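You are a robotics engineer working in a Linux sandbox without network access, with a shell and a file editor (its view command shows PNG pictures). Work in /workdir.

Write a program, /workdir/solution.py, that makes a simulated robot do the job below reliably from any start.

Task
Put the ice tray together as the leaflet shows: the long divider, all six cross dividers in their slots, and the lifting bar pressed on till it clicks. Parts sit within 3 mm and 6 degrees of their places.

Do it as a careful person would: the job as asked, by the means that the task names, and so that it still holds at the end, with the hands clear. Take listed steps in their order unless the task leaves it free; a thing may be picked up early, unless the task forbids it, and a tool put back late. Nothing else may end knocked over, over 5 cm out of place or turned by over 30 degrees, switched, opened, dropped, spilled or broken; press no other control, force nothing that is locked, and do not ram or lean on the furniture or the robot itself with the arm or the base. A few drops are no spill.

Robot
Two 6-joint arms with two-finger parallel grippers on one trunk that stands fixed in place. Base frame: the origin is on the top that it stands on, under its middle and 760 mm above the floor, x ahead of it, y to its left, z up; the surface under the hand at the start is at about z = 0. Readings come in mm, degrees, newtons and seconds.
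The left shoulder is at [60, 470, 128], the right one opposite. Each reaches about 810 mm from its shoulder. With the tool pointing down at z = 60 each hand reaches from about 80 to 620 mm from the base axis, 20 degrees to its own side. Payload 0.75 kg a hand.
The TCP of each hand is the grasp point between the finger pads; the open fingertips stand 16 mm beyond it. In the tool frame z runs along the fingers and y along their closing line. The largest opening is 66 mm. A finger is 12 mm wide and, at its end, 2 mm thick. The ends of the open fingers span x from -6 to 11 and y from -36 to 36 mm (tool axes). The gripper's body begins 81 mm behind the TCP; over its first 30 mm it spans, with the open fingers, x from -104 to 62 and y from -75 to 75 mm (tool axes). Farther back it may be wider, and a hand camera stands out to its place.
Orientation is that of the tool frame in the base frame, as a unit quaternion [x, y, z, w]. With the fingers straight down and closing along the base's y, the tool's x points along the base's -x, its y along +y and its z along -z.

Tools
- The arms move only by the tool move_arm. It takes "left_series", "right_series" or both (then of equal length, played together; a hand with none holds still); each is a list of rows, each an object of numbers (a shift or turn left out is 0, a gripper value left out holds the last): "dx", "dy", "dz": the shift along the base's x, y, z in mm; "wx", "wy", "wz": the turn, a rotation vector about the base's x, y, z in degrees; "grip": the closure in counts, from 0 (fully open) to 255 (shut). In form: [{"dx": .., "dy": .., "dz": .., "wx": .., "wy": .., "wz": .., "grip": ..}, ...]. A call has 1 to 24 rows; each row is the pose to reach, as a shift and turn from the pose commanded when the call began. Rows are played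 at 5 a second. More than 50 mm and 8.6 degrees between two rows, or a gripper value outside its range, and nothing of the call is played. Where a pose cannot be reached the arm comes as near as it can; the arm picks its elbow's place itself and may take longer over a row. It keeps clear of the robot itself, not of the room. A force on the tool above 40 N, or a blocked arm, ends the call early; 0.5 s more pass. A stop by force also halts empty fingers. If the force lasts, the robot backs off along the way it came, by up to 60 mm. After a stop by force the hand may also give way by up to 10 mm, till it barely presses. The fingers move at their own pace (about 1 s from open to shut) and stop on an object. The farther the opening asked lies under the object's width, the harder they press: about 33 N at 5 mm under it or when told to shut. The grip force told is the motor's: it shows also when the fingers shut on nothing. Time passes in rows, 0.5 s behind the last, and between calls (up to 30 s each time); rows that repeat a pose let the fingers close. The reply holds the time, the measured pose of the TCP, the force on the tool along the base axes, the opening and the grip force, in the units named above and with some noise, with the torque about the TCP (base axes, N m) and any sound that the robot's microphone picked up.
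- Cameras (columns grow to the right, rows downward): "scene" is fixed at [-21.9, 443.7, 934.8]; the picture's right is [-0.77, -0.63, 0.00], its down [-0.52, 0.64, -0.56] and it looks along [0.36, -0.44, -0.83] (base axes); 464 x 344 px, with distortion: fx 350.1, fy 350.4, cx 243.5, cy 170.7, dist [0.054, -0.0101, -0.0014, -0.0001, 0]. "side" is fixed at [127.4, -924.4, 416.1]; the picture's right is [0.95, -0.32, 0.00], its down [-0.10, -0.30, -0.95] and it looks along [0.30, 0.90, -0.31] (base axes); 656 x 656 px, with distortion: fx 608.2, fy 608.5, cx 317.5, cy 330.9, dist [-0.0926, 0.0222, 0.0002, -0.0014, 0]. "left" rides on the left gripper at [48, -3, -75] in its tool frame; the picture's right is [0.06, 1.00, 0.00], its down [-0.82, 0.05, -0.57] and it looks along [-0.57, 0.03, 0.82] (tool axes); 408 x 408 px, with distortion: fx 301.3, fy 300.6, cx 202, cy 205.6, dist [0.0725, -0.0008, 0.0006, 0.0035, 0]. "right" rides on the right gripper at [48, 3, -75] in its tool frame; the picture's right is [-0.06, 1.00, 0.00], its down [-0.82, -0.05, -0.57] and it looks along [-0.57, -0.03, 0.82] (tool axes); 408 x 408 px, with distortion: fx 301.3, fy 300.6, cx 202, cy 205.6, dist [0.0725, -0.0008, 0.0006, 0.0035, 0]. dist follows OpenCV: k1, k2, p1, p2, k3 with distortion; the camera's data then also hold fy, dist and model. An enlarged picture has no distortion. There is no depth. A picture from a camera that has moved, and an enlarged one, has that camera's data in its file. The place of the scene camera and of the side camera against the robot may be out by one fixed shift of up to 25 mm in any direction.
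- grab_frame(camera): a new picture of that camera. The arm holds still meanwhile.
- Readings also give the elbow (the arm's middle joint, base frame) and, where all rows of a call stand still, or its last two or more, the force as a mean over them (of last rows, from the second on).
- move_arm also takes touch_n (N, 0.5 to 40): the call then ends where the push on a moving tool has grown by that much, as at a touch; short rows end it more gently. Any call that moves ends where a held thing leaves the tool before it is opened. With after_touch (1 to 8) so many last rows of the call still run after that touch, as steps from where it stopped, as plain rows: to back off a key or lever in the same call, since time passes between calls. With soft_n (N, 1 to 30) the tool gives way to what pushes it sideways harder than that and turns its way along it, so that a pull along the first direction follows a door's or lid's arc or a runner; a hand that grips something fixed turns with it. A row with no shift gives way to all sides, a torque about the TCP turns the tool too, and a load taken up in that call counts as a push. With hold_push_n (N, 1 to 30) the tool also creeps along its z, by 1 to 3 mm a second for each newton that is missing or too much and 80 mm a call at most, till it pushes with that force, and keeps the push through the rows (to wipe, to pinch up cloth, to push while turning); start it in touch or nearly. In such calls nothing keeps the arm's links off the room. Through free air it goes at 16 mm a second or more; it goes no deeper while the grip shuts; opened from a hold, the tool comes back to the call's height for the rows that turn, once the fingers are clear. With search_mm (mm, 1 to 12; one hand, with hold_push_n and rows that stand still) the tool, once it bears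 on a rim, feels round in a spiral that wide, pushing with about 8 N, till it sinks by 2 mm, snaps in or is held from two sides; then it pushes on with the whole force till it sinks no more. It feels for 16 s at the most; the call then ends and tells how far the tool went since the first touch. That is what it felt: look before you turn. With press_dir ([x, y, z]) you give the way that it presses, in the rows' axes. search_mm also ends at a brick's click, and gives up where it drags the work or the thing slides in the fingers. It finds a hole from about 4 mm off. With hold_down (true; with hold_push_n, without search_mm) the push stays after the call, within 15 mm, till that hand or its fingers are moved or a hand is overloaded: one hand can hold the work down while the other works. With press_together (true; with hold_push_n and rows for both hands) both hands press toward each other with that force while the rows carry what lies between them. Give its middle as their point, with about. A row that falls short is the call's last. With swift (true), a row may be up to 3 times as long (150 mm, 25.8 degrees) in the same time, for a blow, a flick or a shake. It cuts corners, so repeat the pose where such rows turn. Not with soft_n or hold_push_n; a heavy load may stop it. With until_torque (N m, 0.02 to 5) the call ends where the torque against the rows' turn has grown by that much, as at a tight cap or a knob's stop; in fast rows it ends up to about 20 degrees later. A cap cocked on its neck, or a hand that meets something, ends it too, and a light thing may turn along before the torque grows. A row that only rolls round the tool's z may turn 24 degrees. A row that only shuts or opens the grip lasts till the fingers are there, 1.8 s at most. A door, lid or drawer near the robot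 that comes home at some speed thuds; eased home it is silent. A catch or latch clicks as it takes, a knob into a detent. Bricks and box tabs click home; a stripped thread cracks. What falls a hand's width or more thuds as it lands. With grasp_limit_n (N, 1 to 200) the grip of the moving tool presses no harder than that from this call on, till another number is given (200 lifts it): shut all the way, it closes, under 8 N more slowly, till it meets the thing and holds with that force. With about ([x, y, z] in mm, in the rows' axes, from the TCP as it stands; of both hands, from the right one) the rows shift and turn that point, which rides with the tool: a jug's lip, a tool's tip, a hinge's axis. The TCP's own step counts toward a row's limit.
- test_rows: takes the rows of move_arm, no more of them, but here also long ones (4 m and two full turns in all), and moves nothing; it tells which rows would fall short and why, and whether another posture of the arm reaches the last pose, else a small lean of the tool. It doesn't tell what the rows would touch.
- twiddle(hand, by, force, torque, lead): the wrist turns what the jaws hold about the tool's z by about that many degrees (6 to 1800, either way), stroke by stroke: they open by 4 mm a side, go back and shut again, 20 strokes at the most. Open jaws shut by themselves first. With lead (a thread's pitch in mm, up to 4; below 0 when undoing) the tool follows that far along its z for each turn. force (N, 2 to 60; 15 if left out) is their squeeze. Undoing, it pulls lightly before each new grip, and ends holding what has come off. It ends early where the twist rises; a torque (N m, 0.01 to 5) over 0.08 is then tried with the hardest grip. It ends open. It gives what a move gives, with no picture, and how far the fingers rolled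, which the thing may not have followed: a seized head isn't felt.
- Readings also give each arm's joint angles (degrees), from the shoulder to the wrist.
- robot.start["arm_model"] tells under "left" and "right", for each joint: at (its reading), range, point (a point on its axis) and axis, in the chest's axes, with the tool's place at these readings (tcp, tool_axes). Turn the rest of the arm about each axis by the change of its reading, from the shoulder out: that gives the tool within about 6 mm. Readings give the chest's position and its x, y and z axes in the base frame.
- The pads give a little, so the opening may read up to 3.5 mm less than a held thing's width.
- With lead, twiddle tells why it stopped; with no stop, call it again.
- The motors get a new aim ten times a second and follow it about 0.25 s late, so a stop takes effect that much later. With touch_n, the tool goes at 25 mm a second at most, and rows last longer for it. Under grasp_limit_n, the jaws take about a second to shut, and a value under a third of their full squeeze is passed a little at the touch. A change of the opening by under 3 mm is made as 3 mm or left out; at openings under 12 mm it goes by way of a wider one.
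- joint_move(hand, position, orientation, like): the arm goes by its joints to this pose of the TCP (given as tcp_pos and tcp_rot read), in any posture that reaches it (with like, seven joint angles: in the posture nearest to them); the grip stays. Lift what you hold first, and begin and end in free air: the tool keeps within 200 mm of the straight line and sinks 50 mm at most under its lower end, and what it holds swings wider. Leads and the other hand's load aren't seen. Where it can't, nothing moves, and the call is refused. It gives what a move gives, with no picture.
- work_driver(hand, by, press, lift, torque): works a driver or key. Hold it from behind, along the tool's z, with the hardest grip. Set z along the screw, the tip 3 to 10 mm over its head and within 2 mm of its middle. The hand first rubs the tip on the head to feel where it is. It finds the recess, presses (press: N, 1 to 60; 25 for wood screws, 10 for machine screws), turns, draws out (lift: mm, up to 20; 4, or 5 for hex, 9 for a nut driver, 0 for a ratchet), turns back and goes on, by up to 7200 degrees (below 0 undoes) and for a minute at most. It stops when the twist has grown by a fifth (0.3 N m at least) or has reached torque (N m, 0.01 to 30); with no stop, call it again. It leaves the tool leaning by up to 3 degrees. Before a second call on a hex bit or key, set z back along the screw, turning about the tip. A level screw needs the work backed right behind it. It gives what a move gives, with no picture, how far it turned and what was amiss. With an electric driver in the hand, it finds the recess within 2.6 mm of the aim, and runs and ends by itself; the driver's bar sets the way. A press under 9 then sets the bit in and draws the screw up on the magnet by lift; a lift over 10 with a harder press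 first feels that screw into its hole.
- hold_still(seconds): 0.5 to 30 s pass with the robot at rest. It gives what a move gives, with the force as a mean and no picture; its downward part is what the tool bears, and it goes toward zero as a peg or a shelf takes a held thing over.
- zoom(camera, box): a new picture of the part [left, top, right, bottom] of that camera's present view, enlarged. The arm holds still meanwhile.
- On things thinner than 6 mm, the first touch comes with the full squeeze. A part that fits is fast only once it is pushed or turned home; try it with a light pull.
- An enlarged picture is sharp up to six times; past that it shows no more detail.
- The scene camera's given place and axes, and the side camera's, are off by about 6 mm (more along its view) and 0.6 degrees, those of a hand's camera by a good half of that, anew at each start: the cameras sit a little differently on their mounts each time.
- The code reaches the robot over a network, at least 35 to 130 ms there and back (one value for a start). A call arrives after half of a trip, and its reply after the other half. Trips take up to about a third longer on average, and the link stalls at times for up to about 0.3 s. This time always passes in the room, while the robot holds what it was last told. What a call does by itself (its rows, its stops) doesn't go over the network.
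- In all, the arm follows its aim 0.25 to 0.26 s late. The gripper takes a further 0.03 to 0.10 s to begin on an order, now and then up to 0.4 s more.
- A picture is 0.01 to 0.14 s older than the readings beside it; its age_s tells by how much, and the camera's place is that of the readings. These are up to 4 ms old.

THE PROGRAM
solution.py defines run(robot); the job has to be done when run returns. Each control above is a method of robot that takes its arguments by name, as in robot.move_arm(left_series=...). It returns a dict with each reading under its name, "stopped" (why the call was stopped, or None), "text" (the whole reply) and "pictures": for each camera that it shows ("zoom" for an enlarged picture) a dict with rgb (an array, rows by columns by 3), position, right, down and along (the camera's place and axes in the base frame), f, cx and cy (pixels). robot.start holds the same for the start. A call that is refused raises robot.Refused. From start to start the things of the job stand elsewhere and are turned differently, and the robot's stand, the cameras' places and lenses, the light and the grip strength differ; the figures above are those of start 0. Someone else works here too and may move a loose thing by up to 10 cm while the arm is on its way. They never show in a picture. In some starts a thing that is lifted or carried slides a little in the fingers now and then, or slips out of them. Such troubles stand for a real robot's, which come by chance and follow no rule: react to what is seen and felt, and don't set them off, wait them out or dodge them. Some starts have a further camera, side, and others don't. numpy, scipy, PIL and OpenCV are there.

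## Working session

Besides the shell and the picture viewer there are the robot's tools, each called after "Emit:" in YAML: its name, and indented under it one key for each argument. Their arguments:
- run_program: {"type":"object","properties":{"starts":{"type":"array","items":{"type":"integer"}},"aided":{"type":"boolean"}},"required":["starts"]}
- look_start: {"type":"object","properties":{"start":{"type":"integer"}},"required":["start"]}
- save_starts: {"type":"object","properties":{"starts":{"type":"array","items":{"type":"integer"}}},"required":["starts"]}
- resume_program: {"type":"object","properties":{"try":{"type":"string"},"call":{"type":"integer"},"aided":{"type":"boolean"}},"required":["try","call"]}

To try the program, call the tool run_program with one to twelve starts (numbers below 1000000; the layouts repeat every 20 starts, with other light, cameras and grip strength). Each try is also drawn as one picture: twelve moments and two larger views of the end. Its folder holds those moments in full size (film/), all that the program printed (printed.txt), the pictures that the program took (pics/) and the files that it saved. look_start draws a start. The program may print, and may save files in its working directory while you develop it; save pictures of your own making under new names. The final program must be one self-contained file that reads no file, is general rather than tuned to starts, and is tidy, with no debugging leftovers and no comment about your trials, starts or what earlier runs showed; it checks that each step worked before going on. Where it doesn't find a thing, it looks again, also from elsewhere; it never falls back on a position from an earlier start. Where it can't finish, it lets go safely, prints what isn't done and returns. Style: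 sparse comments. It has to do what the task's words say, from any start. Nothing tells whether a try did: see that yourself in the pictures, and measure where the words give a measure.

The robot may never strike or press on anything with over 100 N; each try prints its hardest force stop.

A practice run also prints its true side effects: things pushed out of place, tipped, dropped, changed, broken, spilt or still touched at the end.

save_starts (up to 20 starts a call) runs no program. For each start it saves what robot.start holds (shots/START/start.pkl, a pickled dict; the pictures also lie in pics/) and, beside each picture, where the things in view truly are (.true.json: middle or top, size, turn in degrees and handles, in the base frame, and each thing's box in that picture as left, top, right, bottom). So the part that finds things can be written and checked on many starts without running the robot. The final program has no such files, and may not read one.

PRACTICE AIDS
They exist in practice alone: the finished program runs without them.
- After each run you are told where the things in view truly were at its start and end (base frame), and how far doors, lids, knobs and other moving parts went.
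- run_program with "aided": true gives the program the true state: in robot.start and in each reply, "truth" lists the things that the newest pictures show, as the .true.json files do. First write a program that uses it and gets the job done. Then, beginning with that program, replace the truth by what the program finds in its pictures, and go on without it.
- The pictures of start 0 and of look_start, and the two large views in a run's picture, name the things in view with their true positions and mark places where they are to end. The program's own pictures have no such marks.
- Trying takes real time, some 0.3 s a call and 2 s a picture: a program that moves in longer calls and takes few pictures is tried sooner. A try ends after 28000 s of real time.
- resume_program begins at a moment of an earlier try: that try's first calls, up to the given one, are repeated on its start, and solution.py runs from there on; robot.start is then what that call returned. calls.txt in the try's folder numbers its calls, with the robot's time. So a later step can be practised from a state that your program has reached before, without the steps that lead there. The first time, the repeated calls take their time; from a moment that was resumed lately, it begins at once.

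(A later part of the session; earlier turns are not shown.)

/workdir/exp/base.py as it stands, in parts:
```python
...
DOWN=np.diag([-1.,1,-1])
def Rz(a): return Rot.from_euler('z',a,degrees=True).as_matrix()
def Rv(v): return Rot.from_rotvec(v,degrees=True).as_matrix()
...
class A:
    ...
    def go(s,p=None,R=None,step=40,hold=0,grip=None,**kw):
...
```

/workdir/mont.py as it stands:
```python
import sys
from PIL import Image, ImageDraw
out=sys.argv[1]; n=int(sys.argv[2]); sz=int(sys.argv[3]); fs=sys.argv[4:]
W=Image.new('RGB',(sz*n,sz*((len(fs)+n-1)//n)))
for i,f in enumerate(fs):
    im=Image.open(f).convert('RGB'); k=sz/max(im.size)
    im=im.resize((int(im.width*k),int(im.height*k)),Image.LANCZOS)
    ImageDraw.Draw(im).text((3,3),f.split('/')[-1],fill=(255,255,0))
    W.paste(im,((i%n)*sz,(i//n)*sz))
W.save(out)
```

```bash
cd /workdir; cat $(ls -d runs/* | tail -1)/printed.txt | sed 's/  */ /g' | cut -c1-190
```

```text
arrive cmd [300. 0. 130.] err [ -2.9 1. -10.2] rot [-1.38 0.8 0.11] F [2.3 6.9 0.8] M [-0.08 0.05 0. ] q [63.2 38.4 52.9 0.2 90.3 63.1] gap 66.1
hold cmd [300. 0. 130.] err [ -2.8 0.2 -11.8] rot [-1.49 0.92 0.11] F [3.3 6.2 0.8] M [-0.12 0.06 -0.04] q [63.2 38.3 53.3 0.2 90.1 63. ] gap 66.1
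0 cmd [302. 0. 130.] err [ -3.9 -0.4 -11.5] rot [-1.49 0.92 0.11] F [2.4 4.4 0.3] M [-0.07 0.06 0. ] q [63.1 38.3 53.3 0.2 90.1 62.9] gap 66.1
0 cmd [304. 0. 130.] err [ -3.3 -1.1 -11.1] rot [-1.38 0.8 0.11] F [-1.7 -0.9 -2.2] M [ 0.09 -0.03 -0.05] q [62.8 38.3 53.2 0.2 90.1 62.6] gap 66.1
0 cmd [306. 0. 130.] err [-3. -1.7 -9.5] rot [-1.15 0.69 0.11] F [-1.1 -2.2 -1.2] M [ 0.14 -0.09 0.01] q [62.5 38.3 52.9 0.2 90.2 62.3] gap 66.1
0 cmd [308. 0. 130.] err [-2.7 -1.7 -7.7] rot [-0.92 0.57 0.11] F [-1.5 -2.4 -2. ] M [ 0.07 -0.04 0. ] q [62.3 38.3 52.6 0.2 90.2 62.1] gap 66.1
0 cmd [310. 0. 130.] err [-2.1 -1.4 -4.1] rot [-0.57 0.46 0.11] F [-2. -3.8 -2. ] M [ 0.1 -0.07 -0.02] q [62.1 38.3 51.9 0.2 90.5 61.9] gap 66.1
0 cmd [308. 0. 130.] err [ 0.3 -1.7 -4. ] rot [-0.57 0.46 0.11] F [1.5 2.6 0. ] M [-0.06 0. 0.02] q [62. 38.3 51.9 0.2 90.5 61.9] gap 66.1
0 cmd [306. 0. 130.] err [ 1.2 -2.2 -7.5] rot [-0.8 0.57 0.11] F [2.4 4.9 1.5] M [-0.06 0.06 -0.01] q [62.1 38.2 52.6 0.2 90.2 61.9] gap 66.1
0 cmd [304. 0. 130.] err [ 0.4 -3.3 -12. ] rot [-1.26 0.8 0.23] F [4.2 6.1 0.7] M [-0.1 0.05 0. ] q [62.3 38.2 53.5 0.2 89.8 62.1] gap 66.1
0 cmd [302. 0. 130.] err [ 1.1 -2.8 -11.9] rot [-1.26 0.8 0.23] F [3.9 5.9 0.9] M [-0.1 0.01 0. ] q [62.5 38.2 53.6 0.1 89.8 62.2] gap 66.1
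0 cmd [300. 0. 130.] err [ -0.1 -2. -11.6] rot [-1.38 0.8 0.23] F [3.6 6.8 0.8] M [-0.11 0.04 0.01] q [62.8 38. 53.8 0.1 89.8 62.5] gap 66.1
0 cmd [298. 0. 130.] err [ -0.2 -2.2 -12.4] rot [-1.26 0.8 0.23] F [3.3 7.1 1.5] M [-0.12 0.06 0.03] q [63. 37.7 54.5 0.1 89.3 62.8] gap 66.1
0 cmd [296. 0. 130.] err [ 0.1 -3. -11.6] rot [-1.26 0.8 0.23] F [2.5 7.2 0.1] M [-0.07 0.03 -0.01] q [63.1 37.2 55.2 0.1 89.1 62.9] gap 66.1
0 cmd [294. 0. 130.] err [ 0.6 -2.4 -11.5] rot [-1.26 0.8 0.11] F [2.8 6. 1.6] M [-0.06 0.07 0.02] q [63.3 37.2 55.2 0.1 89.1 63.1] gap 66.1
0 cmd [292. 0. 130.] err [ 0.6 -2.4 -12.1] rot [-1.38 0.8 0.11] F [3.2 7. 1. ] M [-0.06 0.07 0.03] q [63.5 37.1 55.6 0.1 88.9 63.3] gap 66.1
0 cmd [290. 0. 130.] err [ 0.3 -2.3 -11.6] rot [-1.38 0.8 0.11] F [3.1 7.1 0.1] M [-0.09 0.08 0.01] q [63.7 36.8 56.1 0.1 88.8 63.6] gap 66.1
0 cmd [292. 0. 130.] err [ -2.2 -2. -11.7] rot [-1.26 0.8 0.11] F [1.7 5.1 0.1] M [-0.07 0.06 0.02] q [63.8 36.8 56.1 0.1 88.7 63.6] gap 66.1
0 cmd [294. 0. 130.] err [ -3.5 -2.2 -11.3] rot [-1.38 0.69 0.11] F [ 0.1 -2.5 -1.5] M [0.06 0. 0.03] q [63.7 36.7 56.1 0.1 88.7 63.6] gap 66.1
0 cmd [296. 0. 130.] err [-3.4 -1.3 -8.2] rot [-0.92 0.57 0.11] F [-1.2 -2. -1.9] M [ 0.09 -0.01 -0.01] q [63.6 36.7 55.5 0.1 88.9 63.4] gap 66.1
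0 cmd [298. 0. 130.] err [-3.7 -1.7 -6.6] rot [-0.69 0.46 0.11] F [-1.8 -3. -1.2] M [ 0.09 -0.04 -0.02] q [63.4 36.7 55.2 0.1 89. 63.2] gap 66.1
0 cmd [300. 0. 130.] err [-3.2 -2.5 -6.3] rot [-0.69 0.46 0.11] F [-2. -1.9 -2.3] M [ 0.09 -0.05 0.01] q [63.1 36.7 55.1 0.1 89. 62.9] gap 66.1
1 cmd [300. 2. 130.] err [-2.1 -2.1 0.8] rot [0. 0.11 0.11] F [-3.3 -5.1 -1.4] M [ 0.09 -0.08 -0.03] q [63.1 36.7 53.8 0.1 89.6 62.9] gap 66.1
1 cmd [300. 4. 130.] err [-1.6 -2.6 4.5] rot [ 0.34 -0.11 0.11] F [-2.9 -7.1 -1.6] M [ 0.1 -0.03 0.01] q [63.1 36.7 53.1 0.1 89.9 62.9] gap 66.1
1 cmd [300. 6. 130.] err [-1. -3.3 4. ] rot [ 0.34 -0.11 0.11] F [-3.6 -6.2 -1.6] M [ 0.09 0. -0.03] q [63.1 37.1 52.4 0.1 90.1 63. ] gap 66.1
1 cmd [300. 8. 130.] err [-0.3 -3.6 4.3] rot [ 0.34 -0.11 0.11] F [-2.9 -5.6 -2.2] M [ 0.09 -0.02 0.01] q [63.1 37.6 51.5 0.1 90.5 63. ] gap 66.1
1 cmd [300. 10. 130.] err [-0.9 -3.3 5. ] rot [ 0.34 -0.11 0.23] F [-2.9 -6.1 -2.2] M [ 0.1 -0.09 0.04] q [63.3 38.1 50.6 0.1 91. 63.1] gap 66.1
1 cmd [300. 8. 130.] err [-1. -1.6 4.2] rot [0.34 0. 0.23] F [1.6 2.1 1.6] M [-0.06 0.02 0. ] q [63.3 38.1 50.6 0.1 91. 63.1] gap 66.1
1 cmd [300. 6. 130.] err [-1.8 -0.9 0.5] rot [-0.11 0.23 0.23] F [1.2 3.1 1.6] M [-0.08 0.04 0.02] q [63.3 38.1 51.3 0.1 90.7 63.1] gap 66.1
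1 cmd [300. 4. 130.] err [-1.5 -0.8 -3.8] rot [-0.46 0.46 0.11] F [1.7 5.3 0.4] M [-0.12 0.02 -0.01] q [63.2 38.1 52.1 0.1 90.3 63.1] gap 66.1
1 cmd [300. 2. 130.] err [-2.5 -1. -9.3] rot [-1.03 0.57 0.11] F [2.8 5.6 0.3] M [-0.08 0.05 -0.01] q [63.2 38.1 53.2 0.1 89.9 63. ] gap 66.1
1 cmd [300. 0. 130.] err [ -3.2 -0.9 -12.8] rot [-1.38 0.8 0.11] F [3.5 7.3 1.2] M [-0.05 0.05 -0.02] q [63.2 37.9 54.3 0.1 89.4 63. ] gap 66.1
1 cmd [300. -2. 130.] err [ -3. -0.9 -12.4] rot [-1.26 0.8 0.11] F [2.1 6.1 0.5] M [-0.09 0.05 0. ] q [63.1 37.4 55.1 0.1 89.1 62.9] gap 66.1
1 cmd [300. -4. 130.] err [ -2.7 -1. -13.1] rot [-1.38 0.8 0.11] F [3.7 6.4 0.7] M [-0.09 0.04 -0.03] q [62.9 37. 55.9 0.1 88.7 62.7] gap 66.1
1 cmd [300. -6. 130.] err [ -2.3 -1.1 -11.3] rot [-1.26 0.8 0.11] F [3.8 6.7 0.8] M [-0.07 0.05 0. ] q [62.8 36.5 56.5 0.1 88.6 62.6] gap 66.1
1 cmd [300. -8. 130.] err [ -3.3 -1.2 -11.1] rot [-1.38 0.8 0.11] F [3.8 6. 0.9] M [-0.1 0.05 -0.02] q [62.8 35.9 57.4 0.1 88.2 62.6] gap 66.1
1 cmd [300. -10. 130.] err [ -3.6 -0.4 -11.3] rot [-1.26 0.8 0.23] F [ 3.2 7.2 -0.1] M [-0.11 0.06 -0.02] q [62.7 35.6 58.1 0.1 87.9 62.5] gap 66.1
1 cmd [300. -8. 130.] err [ -3.1 -2.7 -11.3] rot [-1.26 0.8 0.11] F [-0.2 0.2 -1.3] M [ 0.02 -0.01 -0.01] q [62.7 35.5 58.1 0.1 87.9 62.5] gap 66.1
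1 cmd [300. -6. 130.] err [-2.2 -3.1 -7.6] rot [-0.92 0.57 0.11] F [-0.6 -2. -2.3] M [ 0.1 -0.04 0.02] q [62.7 35.5 57.5 0.1 88.1 62.5] gap 66.1
1 cmd [300. -4. 130.] err [-1.2 -2.9 -2.2] rot [-0.34 0.23 0.23] F [-1.9 -3.2 -1.7] M [ 0.08 -0.02 0.01] q [62.7 35.5 56.4 0.1 88.5 62.5] gap 66.1
1 cmd [300. -2. 130.] err [-0.7 -2.9 2. ] rot [0.11 0. 0.23] F [-1.9 -4.8 -2.5] M [ 0.08 -0.06 0.03] q [62.7 35.5 55.6 0.1 88.8 62.5] gap 66.1
1 cmd [300. 0. 130.] err [-0.7 -3.7 4.9] rot [ 0.34 -0.11 0.23] F [-2.4 -5.5 -1.9] M [ 0.08 -0.05 0.01] q [62.8 35.5 55.1 0.1 89. 62.5] gap 66.1
2 cmd [300. 0. 132.] err [-1. -3.6 4.4] rot [ 0.34 -0.11 0.23] F [-2.7 -5.2 -1.5] M [ 0.13 -0.1 0.02] q [62.8 35.6 54.7 0.1 89.4 62.6] gap 66.1
2 cmd [300. 0. 134.] err [-1.3 -4.1 2.8] rot [0.23 0. 0.23] F [-2.5 -4.6 -2.3] M [ 0.06 -0.06 0.01] q [62.8 35.6 54.6 0.1 89.7 62.6] gap 66.1
2 cmd [300. 0. 136.] err [-0.7 -2.8 5.3] rot [ 0.46 -0.11 0.23] F [-2.9 -5.5 -2.3] M [ 0.11 -0.04 0.02] q [62.8 35.8 53.4 0.1 90.5 62.6] gap 66.1
2 cmd [300. 0. 138.] err [-0.5 -2.7 4. ] rot [ 0.34 -0.11 0.23] F [-3.5 -5.5 -1.3] M [ 0.07 -0.03 0.03] q [62.8 35.8 53.1 0.1 90.7 62.6] gap 66.1
2 cmd [300. 0. 140.] err [-1. -3. 3.3] rot [0.23 0. 0.23] F [-2.6 -6.1 -1.7] M [ 0.08 -0.09 0.03] q [62.8 35.9 52.9 0.1 91.1 62.6] gap 66.1
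2 cmd [300. 0. 138.] err [-1. -3. 3.7] rot [0.23 0. 0.23] F [1.1 2.5 2.2] M [-0.1 0.06 0. ] q [62.8 35.9 53.2 0.1 90.8 62.6] gap 66.1
2 cmd [300. 0. 136.] err [-1.2 -3. 5.3] rot [0.23 0. 0.23] F [ 0. -0.4 -0.2] M [-0.08 0.06 -0.03] q [62.9 35.9 53.2 0.1 90.8 62.6] gap 66.1
2 cmd [300. 0. 134.] err [-1.1 -2.6 5.4] rot [0.34 0. 0.23] F [0.8 1.8 1.5] M [-0.09 0.06 -0.01] q [62.9 35.9 53.5 0.1 90.4 62.6] gap 66.1
2 cmd [300. 0. 132.] err [-0.8 -2.2 6.7] rot [ 0.46 -0.11 0.23] F [0.4 2.4 1.3] M [-0.09 0.03 0.04] q [62.9 35.9 53.6 0.1 90.1 62.6] gap 66.1
2 cmd [300. 0. 130.] err [-1.2 -2.7 5.5] rot [0.23 0. 0.23] F [1.3 1.6 2.7] M [-0.06 0.06 0. ] q [62.9 35.9 54.2 0.1 89.7 62.6] gap 66.1
2 cmd [300. 0. 128.] err [-1.1 -2.3 5.5] rot [0.34 0. 0.23] F [0.2 1. 1.1] M [-0.09 0.04 0. ] q [62.9 35.9 54.7 0.1 89.2 62.6] gap 66.1
2 cmd [300. 0. 126.] err [-1.2 -2.3 5.8] rot [ 0.34 -0.11 0.23] F [1.1 1.9 1.5] M [-0.08 0.02 -0.01] q [62.9 35.9 54.9 0.1 88.9 62.6] gap 66.1
2 cmd [300. 0. 124.] err [-1.2 -2.2 6.3] rot [ 0.34 -0.11 0.23] F [0.5 1.6 1.4] M [-0.15 0.06 -0.03] q [62.9 35.9 55.2 0.1 88.6 62.6] gap 66.1
2 cmd [300. 0. 122.] err [-1.2 -2.3 6.8] rot [0.34 0. 0.23] F [1.8 2. 1.6] M [-0.11 0.04 -0.01] q [62.9 35.9 55.5 0.1 88.3 62.6] gap 66.1
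2 cmd [300. 0. 120.] err [-1.1 -2.1 6.5] rot [ 0.34 -0.11 0.23] F [0.9 1.8 1.4] M [-0.07 0.06 0.02] q [62.9 36. 55.9 0.1 87.8 62.6] gap 66.1
2 cmd [300. 0. 122.] err [-1.1 -2.2 4.3] rot [ 0.34 -0.11 0.23] F [0.2 0.9 0.7] M [-0.01 0.05 0.05] q [62.9 36. 55.9 0.1 87.8 62.6] gap 66.1
2 cmd [300. 0. 124.] err [-1.3 -2.5 2.3] rot [0.23 0. 0.23] F [-1.6 -3.7 -1.7] M [ 0.06 -0.06 0.01] q [62.9 36. 55.9 0.1 87.9 62.6] gap 66.1
2 cmd [300. 0. 126.] err [-2.1 -3.7 0.9] rot [-0.11 0.11 0.23] F [-2.9 -4.9 -1.1] M [ 0.12 -0.04 0.01] q [62.9 36. 55.8 0.1 88.4 62.6] gap 66.1
2 cmd [300. 0. 128.] err [-2. -3.4 -0.2] rot [-0.11 0.23 0.23] F [-1.8 -4.7 -1.8] M [ 0.1 -0.06 0.05] q [62.9 36. 55.7 0.1 88.6 62.6] gap 66.1
2 cmd [300. 0. 130.] err [-1.5 -2.9 1.2] rot [0. 0.11 0.23] F [-2.7 -4. -1.8] M [ 0.11 -0.05 0.02] q [62.9 36. 55. 0.1 89.1 62.6] gap 66.1
dither z cmd [300. 0. 130.] err [-1.9 -2.9 1.3] rot [0. 0.11 0.23] F [ 0.3 -0.2 0.5] M [-0.08 0.02 0.01] q [63. 36. 54.9 0.1 89.2 62.7] gap 66.1
dither z cmd [300. 0. 130.] err [-1.5 -1.9 4. ] rot [0.34 0. 0.23] F [-0.5 1.7 1.5] M [-0.06 0.01 -0.01] q [63. 36. 54.4 0.1 89.4 62.7] gap 66.1
dither z cmd [300. 0. 130.] err [-1.6 -1.8 4.2] rot [0.34 0. 0.23] F [-2.7 -5.4 -1.7] M [ 0.13 -0.07 -0.01] q [63. 36. 54.3 0.1 89.4 62.7] gap 66.1
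dither xyz cmd [300. 0. 130.] err [-2.5 -1.9 1. ] rot [-0.34 0.23 0.11] F [-0.5 -1.5 -0.1] M [-0.04 0. 0. ] q [63. 36.4 54.2 0.1 89.7 62.9] gap 66.1
dither xyz cmd [300. 0. 130.] err [-1.5 -1.5 -5.6] rot [-0.8 0.46 0.23] F [ 0.1 0.3 -1.2] M [-0.01 -0.01 0.02] q [63. 37.3 54. 0.1 89.7 62.8] gap 66.1
dither xyz cmd [300. 0. 130.] err [-1.6 -2. -8.6] rot [-0.8 0.46 0.23] F [ 0.2 -0.9 -1.4] M [ 0.06 -0.02 -0.01] q [63. 37.2 54.6 0.1 89.2 62.8] gap 66.1
r0 cmd [300. 0. 130.] err [ -2. -1.4 -12.6] rot [-1.46 0.46 0.23] F [3.1 6.5 1.8] M [-0.12 0.06 -0.01] q [63. 37. 55.8 0.3 87.8 62.7] gap 66.1
r0 cmd [300. 0. 130.] err [ -1.3 -1.4 -12.3] rot [-1.43 0.68 0.24] F [3.3 6.7 1.1] M [-0.1 0.03 -0.01] q [62.7 36.3 57. 0.9 86.5 62.4] gap 66.1
r0 cmd [300. 0. 130.] err [ -1.5 -1. -12.2] rot [-1.4 0.8 0.25] F [3.6 7.2 0. ] M [-0.12 0.04 0.01] q [62.5 35.6 58.2 1.5 85.1 62.2] gap 66.1
r0 cmd [300. 0. 130.] err [ -1.5 -3. -11.4] rot [-0.85 0.68 0.24] F [-1.3 -1.1 -2.1] M [ 0.14 -0.01 0. ] q [62.5 35.5 58.1 1.1 85.7 62.2] gap 66.1
r0 cmd [300. 0. 130.] err [-1.1 -3.8 -6. ] rot [-0.2 0.57 0.23] F [-1. -3.3 -2. ] M [ 0.17 -0.04 -0.01] q [62.5 35.5 57.2 0.9 86.9 62.2] gap 66.1
r0 cmd [300. 0. 130.] err [-0.5 -4. 1.5] rot [0.57 0.23 0.23] F [-1.7 -5.2 -1.5] M [ 0.12 -0.03 0.01] q [62.6 35.5 55.7 0.4 88.4 62.3] gap 66.1
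r0 cmd [300. 0. 130.] err [-1. -3.2 5.7] rot [ 0.66 -0.12 -0.23] F [-2.8 -6. -2.4] M [ 0.1 -0.01 -0.02] q [62.9 36.1 53.9 -0.1 90.2 63.1] gap 66.1
r0 cmd [300. 0. 130.] err [-0.5 -3.4 4.6] rot [ 0.74 -0.23 -0.23] F [-2.5 -5.9 -1.1] M [0.08 0.01 0.01] q [63.1 37.1 52.4 -0.7 91.6 63.2] gap 66.1
r0 cmd [300. 0. 130.] err [-1.1 -3.6 5.5] rot [ 0.82 -0.35 -0.11] F [-3.2 -5.4 -1.9] M [ 0.11 -0.05 -0.02] q [63.3 37.7 51.1 -1.2 93.1 63.4] gap 66.1
r0 cmd [300. 0. 130.] err [-1.2 -1.3 4.9] rot [ 0.4 -0.23 -0.11] F [0.9 1.6 1.8] M [-0.09 0.06 0.03] q [63.4 37.8 51. -0.9 92.6 63.4] gap 66.1
r0 cmd [300. 0. 130.] err [-2. -0.9 -2. ] rot [-0.49 0.11 -0.12] F [1.6 3.6 1.9] M [-0.11 0.01 0.01] q [63.3 37.8 52.4 -0.5 91.2 63.4] gap 66.1
r0 cmd [300. 0. 130.] err [ -2.1 -1.8 -12.1] rot [-1.38 0.46 -0.23] F [3.3 6.1 0.6] M [-0.11 0.06 -0.02] q [63.1 37.7 54.5 -0.1 89.3 63.3] gap 66.1
r1 cmd [300. 0. 130.] err [ -2.6 -1.9 -11.8] rot [-1.15 0.38 -0.22] F [ 0.8 2.1 -0.4] M [ 0.02 -0.04 -0.02] q [62.8 37.7 54.5 0.8 89.4 62.9] gap 66.1
r1 cmd [300. 0. 130.] err [-3.2 -2.3 -7.8] rot [-0.69 0.52 -0.22] F [-1.9 -1.9 -1.3] M [ 0.12 -0.08 -0.02] q [62.4 37.7 53.7 2. 90.4 62.5] gap 66.1
r1 cmd [300. 0. 130.] err [-2.4 -1.9 -3.4] rot [-0.24 0.09 -0.22] F [-1.4 -1.9 0. ] M [ 0.03 -0.03 0.02] q [62.1 37.7 52.9 2.7 91.1 62.2] gap 66.1
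r1 cmd [300. 0. 130.] err [ 0.1 -2.7 -5.3] rot [-0.35 0.41 -0.22] F [3.1 4.5 1. ] M [-0.1 0.09 0. ] q [62.1 37.7 53.3 2. 90.6 62.2] gap 66.1
r1 cmd [300. 0. 130.] err [ 0.6 -2.7 -5.7] rot [-0.69 0.6 -0.22] F [3.8 4.7 1. ] M [-0.09 0.11 0.02] q [62.3 37.6 53.4 1.1 90.4 62.5] gap 66.1
r1 cmd [300. 0. 130.] err [ -0.1 -2.3 -11.7] rot [-0.92 1.03 -0.11] F [ 3.7 5.7 -0.4] M [-0.03 0.08 -0.01] q [62.6 37.6 54.6 0.5 89.1 62.7] gap 66.1
r1 cmd [300. 0. 130.] err [ -0.9 -2. -12. ] rot [-1.03 1. -0.12] F [3.3 5.9 1.5] M [-0.06 0.08 0. ] q [63.1 37.2 55.4 -0.4 88.3 63.1] gap 66.1
r1 cmd [300. 0. 130.] err [ -0.6 -2.5 -11.9] rot [-1.03 0.97 -0.13] F [ 2.6 5.7 -0.1] M [-0.11 0.06 0.01] q [63.4 36.7 56.3 -1.3 87.5 63.5] gap 66.1
r1 cmd [300. 0. 130.] err [ -0.6 -2.3 -12.1] rot [-0.91 0.94 -0.14] F [2.9 7. 0.4] M [-0.09 0.04 0.03] q [63.7 36.2 57.1 -2.2 86.6 63.9] gap 66.1
r1 cmd [300. 0. 130.] err [ -2.3 -2.4 -10.4] rot [-0.91 0.4 -0.13] F [-0.8 -0.4 -1.7] M [ 0.09 -0.03 0. ] q [63.8 36.2 56.8 -1.8 87.1 63.9] gap 66.1
r1 cmd [300. 0. 130.] err [-2.9 -3. -6.5] rot [-0.8 0.08 -0.24] F [-1.7 -2.5 -2.1] M [ 0.08 -0.05 -0.01] q [63.5 36.2 56.1 -1.1 88. 63.7] gap 66.1
r1 cmd [300. 0. 130.] err [-2.8 -3.3 -3.3] rot [-0.46 0.11 -0.23] F [-1.6 -3.8 -2.1] M [ 0.05 -0.06 -0.01] q [63.1 36.2 55.5 -0.1 88.8 63.3] gap 66.1
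r2 cmd [300. 0. 130.] err [-2.2 -3.2 -2.7] rot [-0.35 0.34 -0.2 ] F [-1.5 -2.5 -0.7] M [ 0.03 -0.04 -0.03] q [62.9 36.2 55.3 0.2 88.9 62.1] gap 66.1
r2 cmd [300. 0. 130.] err [-1.7 -2.9 -2.7] rot [-0.23 0.23 -0.17] F [0.6 1.5 0.6] M [-0.03 0. 0.03] q [62.9 36.2 55.3 0.1 88.8 61.1] gap 66.1
r2 cmd [300. 0. 130.] err [-2.3 -3.1 -2. ] rot [-0.12 0.34 -0.14] F [-2.4 -4.4 -1.5] M [ 0.1 -0.04 -0.01] q [62.9 36.2 55.2 0.3 89. 60. ] gap 66.1
r2 cmd [300. 0. 130.] err [-2. -2.6 0.8] rot [-0.01 0.34 0.52] F [-2.8 -3.6 -1.8] M [0.08 0. 0.05] q [62.9 36.2 54.7 0.3 89.3 60.4] gap 66.1
r2 cmd [300. 0. 130.] err [-1.9 -2.6 0.8] rot [-0. 0.34 0.26] F [-0.3 0. 0.5] M [-0.03 0.05 0.03] q [62.9 36.2 54.7 0.3 89.3 61.5] gap 66.1
r2 cmd [300. 0. 130.] err [-1.9 -2.6 0.8] rot [0. 0.34 0.34] F [-0.3 0.1 0.2] M [-0.08 0.07 -0.01] q [62.9 36.2 54.7 0.3 89.3 62.6] gap 66.1
r2 cmd [300. 0. 130.] err [-1.9 -2.5 0.8] rot [0. 0.34 0.31] F [0.1 2.1 1.9] M [-0.1 0.07 0. ] q [62.9 36.2 54.7 0.3 89.3 63.6] gap 66.1
r2 cmd [300. 0. 130.] err [-1.9 -2.4 0.3] rot [0.12 0.34 0.4 ] F [1.8 2.6 1.2] M [-0.14 0.07 0. ] q [62.9 36.2 54.7 0.3 89.2 64.4] gap 66.1
r2 cmd [300. 0. 130.] err [-1.9 -2.4 0.3] rot [0.12 0.34 0.36] F [-0.3 -0.3 -0.7] M [-0.1 0.06 -0.01] q [62.9 36.2 54.8 0.3 89.2 65.5] gap 66.1
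r2 cmd [300. 0. 130.] err [-1.9 -2.4 0.3] rot [ 0.12 0.34 -0.41] F [ 0.2 -0.1 0.2] M [-0.07 0.08 -0.02] q [62.9 36.2 54.8 0.3 89.1 65.2] gap 66.1
r2 cmd [300. 0. 130.] err [-1.7 -2.2 0.2] rot [ 0.12 0.34 -0.15] F [1.7 3.2 0.7] M [-0.1 0.05 0. ] q [62.9 36.2 54.8 0.3 89.1 64.1] gap 66.1
r2 cmd [300. 0. 130.] err [-1.7 -2.3 0.1] rot [ 0.11 0.34 -0.34] F [ 0. -0.5 0.3] M [-0.05 0.06 0. ] q [62.9 36.2 54.8 0.3 89. 63.1] gap 66.1
50 52.8 0.1 95.0
100 39.9 0.0 96.0
150 27.0 0.0 97.0
200 14.1 0.2 97.9
220 9.9 0.0 98.7
240 4.2 0.1 99.7
255 0.0 25.9 101.0
200 14.1 0.2 101.9
100 39.9 0.1 102.9
0 66.1 0.0 104.1
```

```bash
cd /workdir; cat >> exp/base.py <<'E'
CAM={'left':np.array([48,-3,-75.]),'right':np.array([48,3,-75.])}
def look(a,target,dist,az,el_from_vert,off=20):
    # camera at dist from target, viewing direction azimuth az, el_from_vert degrees from straight down; target 'off' degrees above the picture's middle
    t=np.radians(el_from_vert); d=np.array([np.sin(t)*np.cos(np.radians(az)),np.sin(t)*np.sin(np.radians(az)),-np.cos(t)])
    R=Rz(az)@Rv([0,-(el_from_vert+off-35),0])@DOWN
    c=np.array(target)-dist*d
    a.go(c-R@CAM[a.side],R,hold=2)
def proj(p,X):
    d=np.array(X)-p['position']
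    return np.array([d@p['right'],d@p['down']])/(d@p['along'])*p['f']+[p['cx'],p['cy']]
def zoom_at(robot,cam,p,X,half):
    u=proj(p,X); H,W=p['rgb'].shape[:2]
    u=np.clip(u,half,[W-half,H-half])
    return robot.zoom(camera=cam,box=[int(u[0]-half),int(u[1]-half),int(u[0]+half),int(u[1]+half)])
E
cat exp/base.py > solution.py; cat >> solution.py <<'E'
def run(robot):
    a=A(robot,'right'); b=A(robot,'left')
    def shot(a,*zs):
        p=robot.grab_frame(camera=a.side)['pictures'][a.side]
        for X,h in zs: zoom_at(robot,a.side,p,X,h)
    T=np.array([314,22,20.])
    look(a,T,260,0,0,10); shot(a,(T,150),(T+[45,0,10],50),(T+[-5,118,10],50))
    look(a,T,200,0,45,10); shot(a,(T+[48,0,0],60),(T+[48,17,0],34))
    look(a,T+[0,60,0],200,90,45,10); shot(a,(T+[-8,120,0],40))
    a.go([250,-200,200],DOWN)
    L=np.array([334,-292,31.])
    look(a,L,230,0,55,5); shot(a,(L+[0,80,0],70),(L+[0,-80,0],70),(L+[-60,0,0],70))
    look(b,[308,215,34],200,90,50,10); shot(b,([308,215,34],80))
    look(b,[308,310,34],240,0,0,10); shot(b,([308,310,34],80))
E
```

```text
(no output)
```

Emit:
run_program:
  starts: [0]

```text
start 0: the program ran to its end; ended at 19 s after 24 calls; force stops 0; side effects: none; picture: runs/006_start0/film.png
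truly, at the start (base frame, mm): ice tray middle [314.0, 22.0, 18.0], turned -86.0 degrees; long divider middle [334.0, -292.0, 31.0], turned -92.0 degrees; cross divider middle [308.0, 405.0, 34.0], turned 0.0 degrees; cross divider middle [308.0, 367.0, 34.0], turned 0.0 degrees; cross divider middle [308.0, 329.0, 34.0], turned 0.0 degrees; cross divider middle [308.0, 291.0, 34.0], turned 0.0 degrees; cross divider middle [308.0, 253.0, 34.0], turned 0.0 degrees; cross divider middle [308.0, 215.0, 34.0], turned 0.0 degrees; lifting bar middle [274.0, -290.0, 34.0], turned -92.0 degrees; divider rack middle [308.0, 310.0, 11.0], turned -90.0 degrees; crisper box middle [475.0, 606.0, 86.0], turned -90.0 degrees; nutcracker lever middle [667.0, 462.0, 200.0], turned to 100.0 degrees (shut 0.0, open 100.0); coffee mill crank middle [650.0, 36.0, 237.0], turned to 0.0 degrees (shut 0.0, open 360.0); drying board middle [304.0, -291.0, 11.0], turned -92.0 degrees; nutcracker middle [527.0, 462.0, 29.0], turned -90.0 degrees
truly, at the end (base frame, mm): ice tray middle [314.0, 22.0, 18.0], turned -86.0 degrees; long divider middle [334.0, -292.0, 31.0], turned -92.0 degrees; cross divider middle [308.0, 405.0, 34.0], turned 0.0 degrees; cross divider middle [308.0, 367.0, 34.0], turned 0.0 degrees; cross divider middle [308.0, 329.0, 34.0], turned 0.0 degrees; cross divider middle [308.0, 291.0, 34.0], turned 0.0 degrees; cross divider middle [308.0, 253.0, 34.0], turned 0.0 degrees; cross divider middle [308.0, 215.0, 34.0], turned 0.0 degrees; lifting bar middle [274.0, -290.0, 34.0], turned -92.0 degrees; divider rack middle [308.0, 310.0, 11.0], turned -90.0 degrees; drying board middle [304.0, -291.0, 11.0], turned -92.0 degrees; nutcracker middle [527.0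, 462.0, 29.0], turned -90.0 degrees; crisper box middle [475.0, 606.0, 86.0], turned -90.0 degrees; nutcracker lever middle [667.0, 462.0, 200.0], turned to 100.0 degrees (shut 0.0, open 100.0); coffee mill crank middle [650.0, 36.0, 237.0], turned to 0.0 degrees (shut 0.0, open 360.0)
truly, parts that move: nutcracker lever turns from 0 (shut) to 100 (open) degrees: 100 at the start, 100 to 100 on the way, 100 at the end; coffee mill crank turns from 0 (shut) to 360 (open) degrees: 0 at the start, 0 to 0 on the way, 0 at the end
```

```bash
cd /workdir; d=$(ls -d runs/* | tail -1); cat $d/printed.txt; ls $d/pics/*.png; python3 mont.py /tmp/m.png 4 490 $(ls $d/pics/*.png | grep -v /000_)
```

```text
runs/006_start0/pics/000_left.png
runs/006_start0/pics/000_right.png
runs/006_start0/pics/000_scene.png
runs/006_start0/pics/000_side.png
runs/006_start0/pics/002_right.png
runs/006_start0/pics/003_zoom.png
runs/006_start0/pics/004_zoom.png
runs/006_start0/pics/005_zoom.png
runs/006_start0/pics/007_right.png
runs/006_start0/pics/008_zoom.png
runs/006_start0/pics/009_zoom.png
runs/006_start0/pics/012_right.png
runs/006_start0/pics/013_zoom.png
runs/006_start0/pics/016_right.png
runs/006_start0/pics/017_zoom.png
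runs/006_start0/pics/018_zoom.png
runs/006_start0/pics/020_zoom.png
runs/006_start0/pics/022_left.png
runs/006_start0/pics/023_zoom.png
runs/006_start0/pics/026_left.png
runs/006_start0/pics/027_zoom.png
```

View /tmp/m.png

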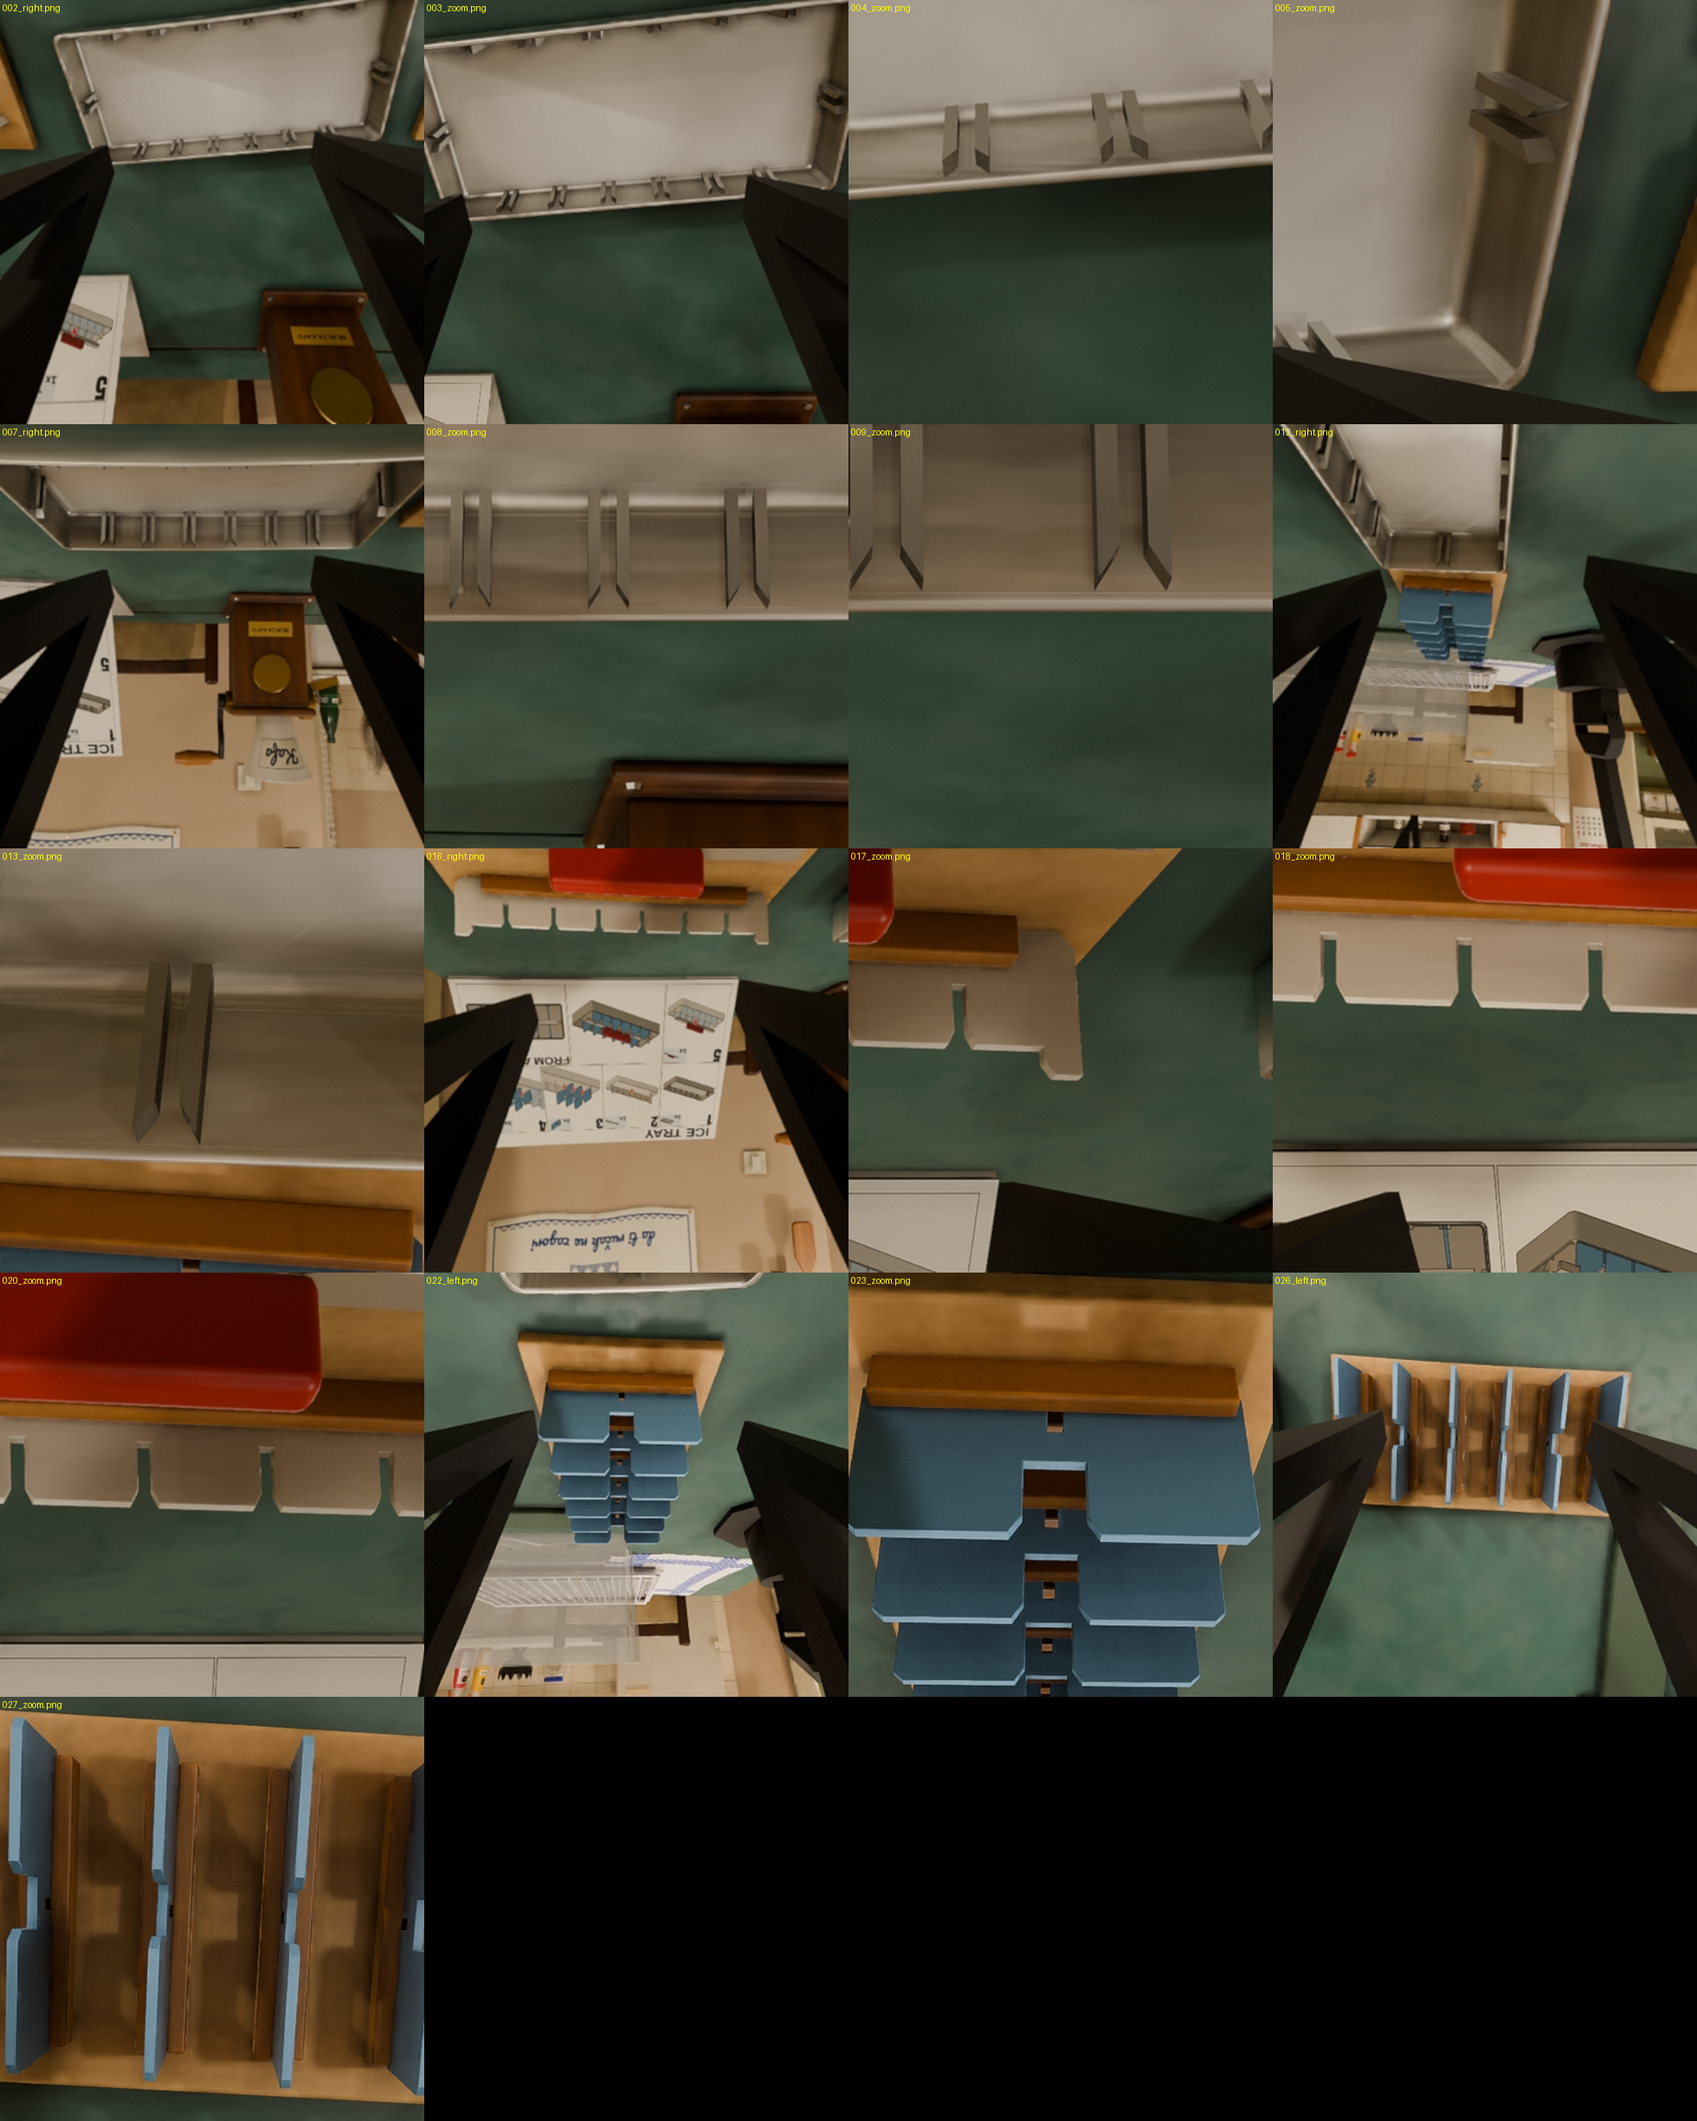

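```bash
cd /workdir; d=runs/006_start0/pics; cat > big.py <<'E'
import sys,cv2,numpy as np
out=sys.argv[1]; k=float(sys.argv[2]); ims=[]
for f in sys.argv[3:]:
    box=None
    if ':' in f: f,b=f.split(':'); box=list(map(int,b.split(',')))
    im=cv2.imread(f); x0=y0=0
    if box: im=im[box[1]:box[3],box[0]:box[2]]; x0,y0=box[:2]
    im=(255*(im/255.)**0.7).astype(np.uint8)
    im=cv2.resize(im,None,fx=k,fy=k,interpolation=cv2.INTER_CUBIC)
    for v in range(0,700,20):
        x=int((v-x0+.5)*k); y=int((v-y0+.5)*k)
        if 0<=x<im.shape[1]: cv2.line(im,(x,0),(x,8),(0,255,255),1); cv2.putText(im,str(v),(x+2,18),0,0.35,(0,255,255),1)
        if 0<=y<im.shape[0]: cv2.line(im,(0,y),(8,y),(0,255,255),1); cv2.putText(im,str(v),(10,y+4),0,0.35,(0,255,255),1)
    ims.append(im)
H=max(i.shape[0] for i in ims)
cv2.imwrite(out,np.hstack([np.pad(i,((0,H-i.shape[0]),(0,4),(0,0))) for i in ims]))
E
python3 big.py /tmp/m.png 2.3 $d/004_zoom.png:0,40,408,240 $d/009_zoom.png:0,0,408,200;python3 big.py /tmp/m2.png 2.3 $d/005_zoom.png $d/013_zoom.png
```

```text
(no output)
```

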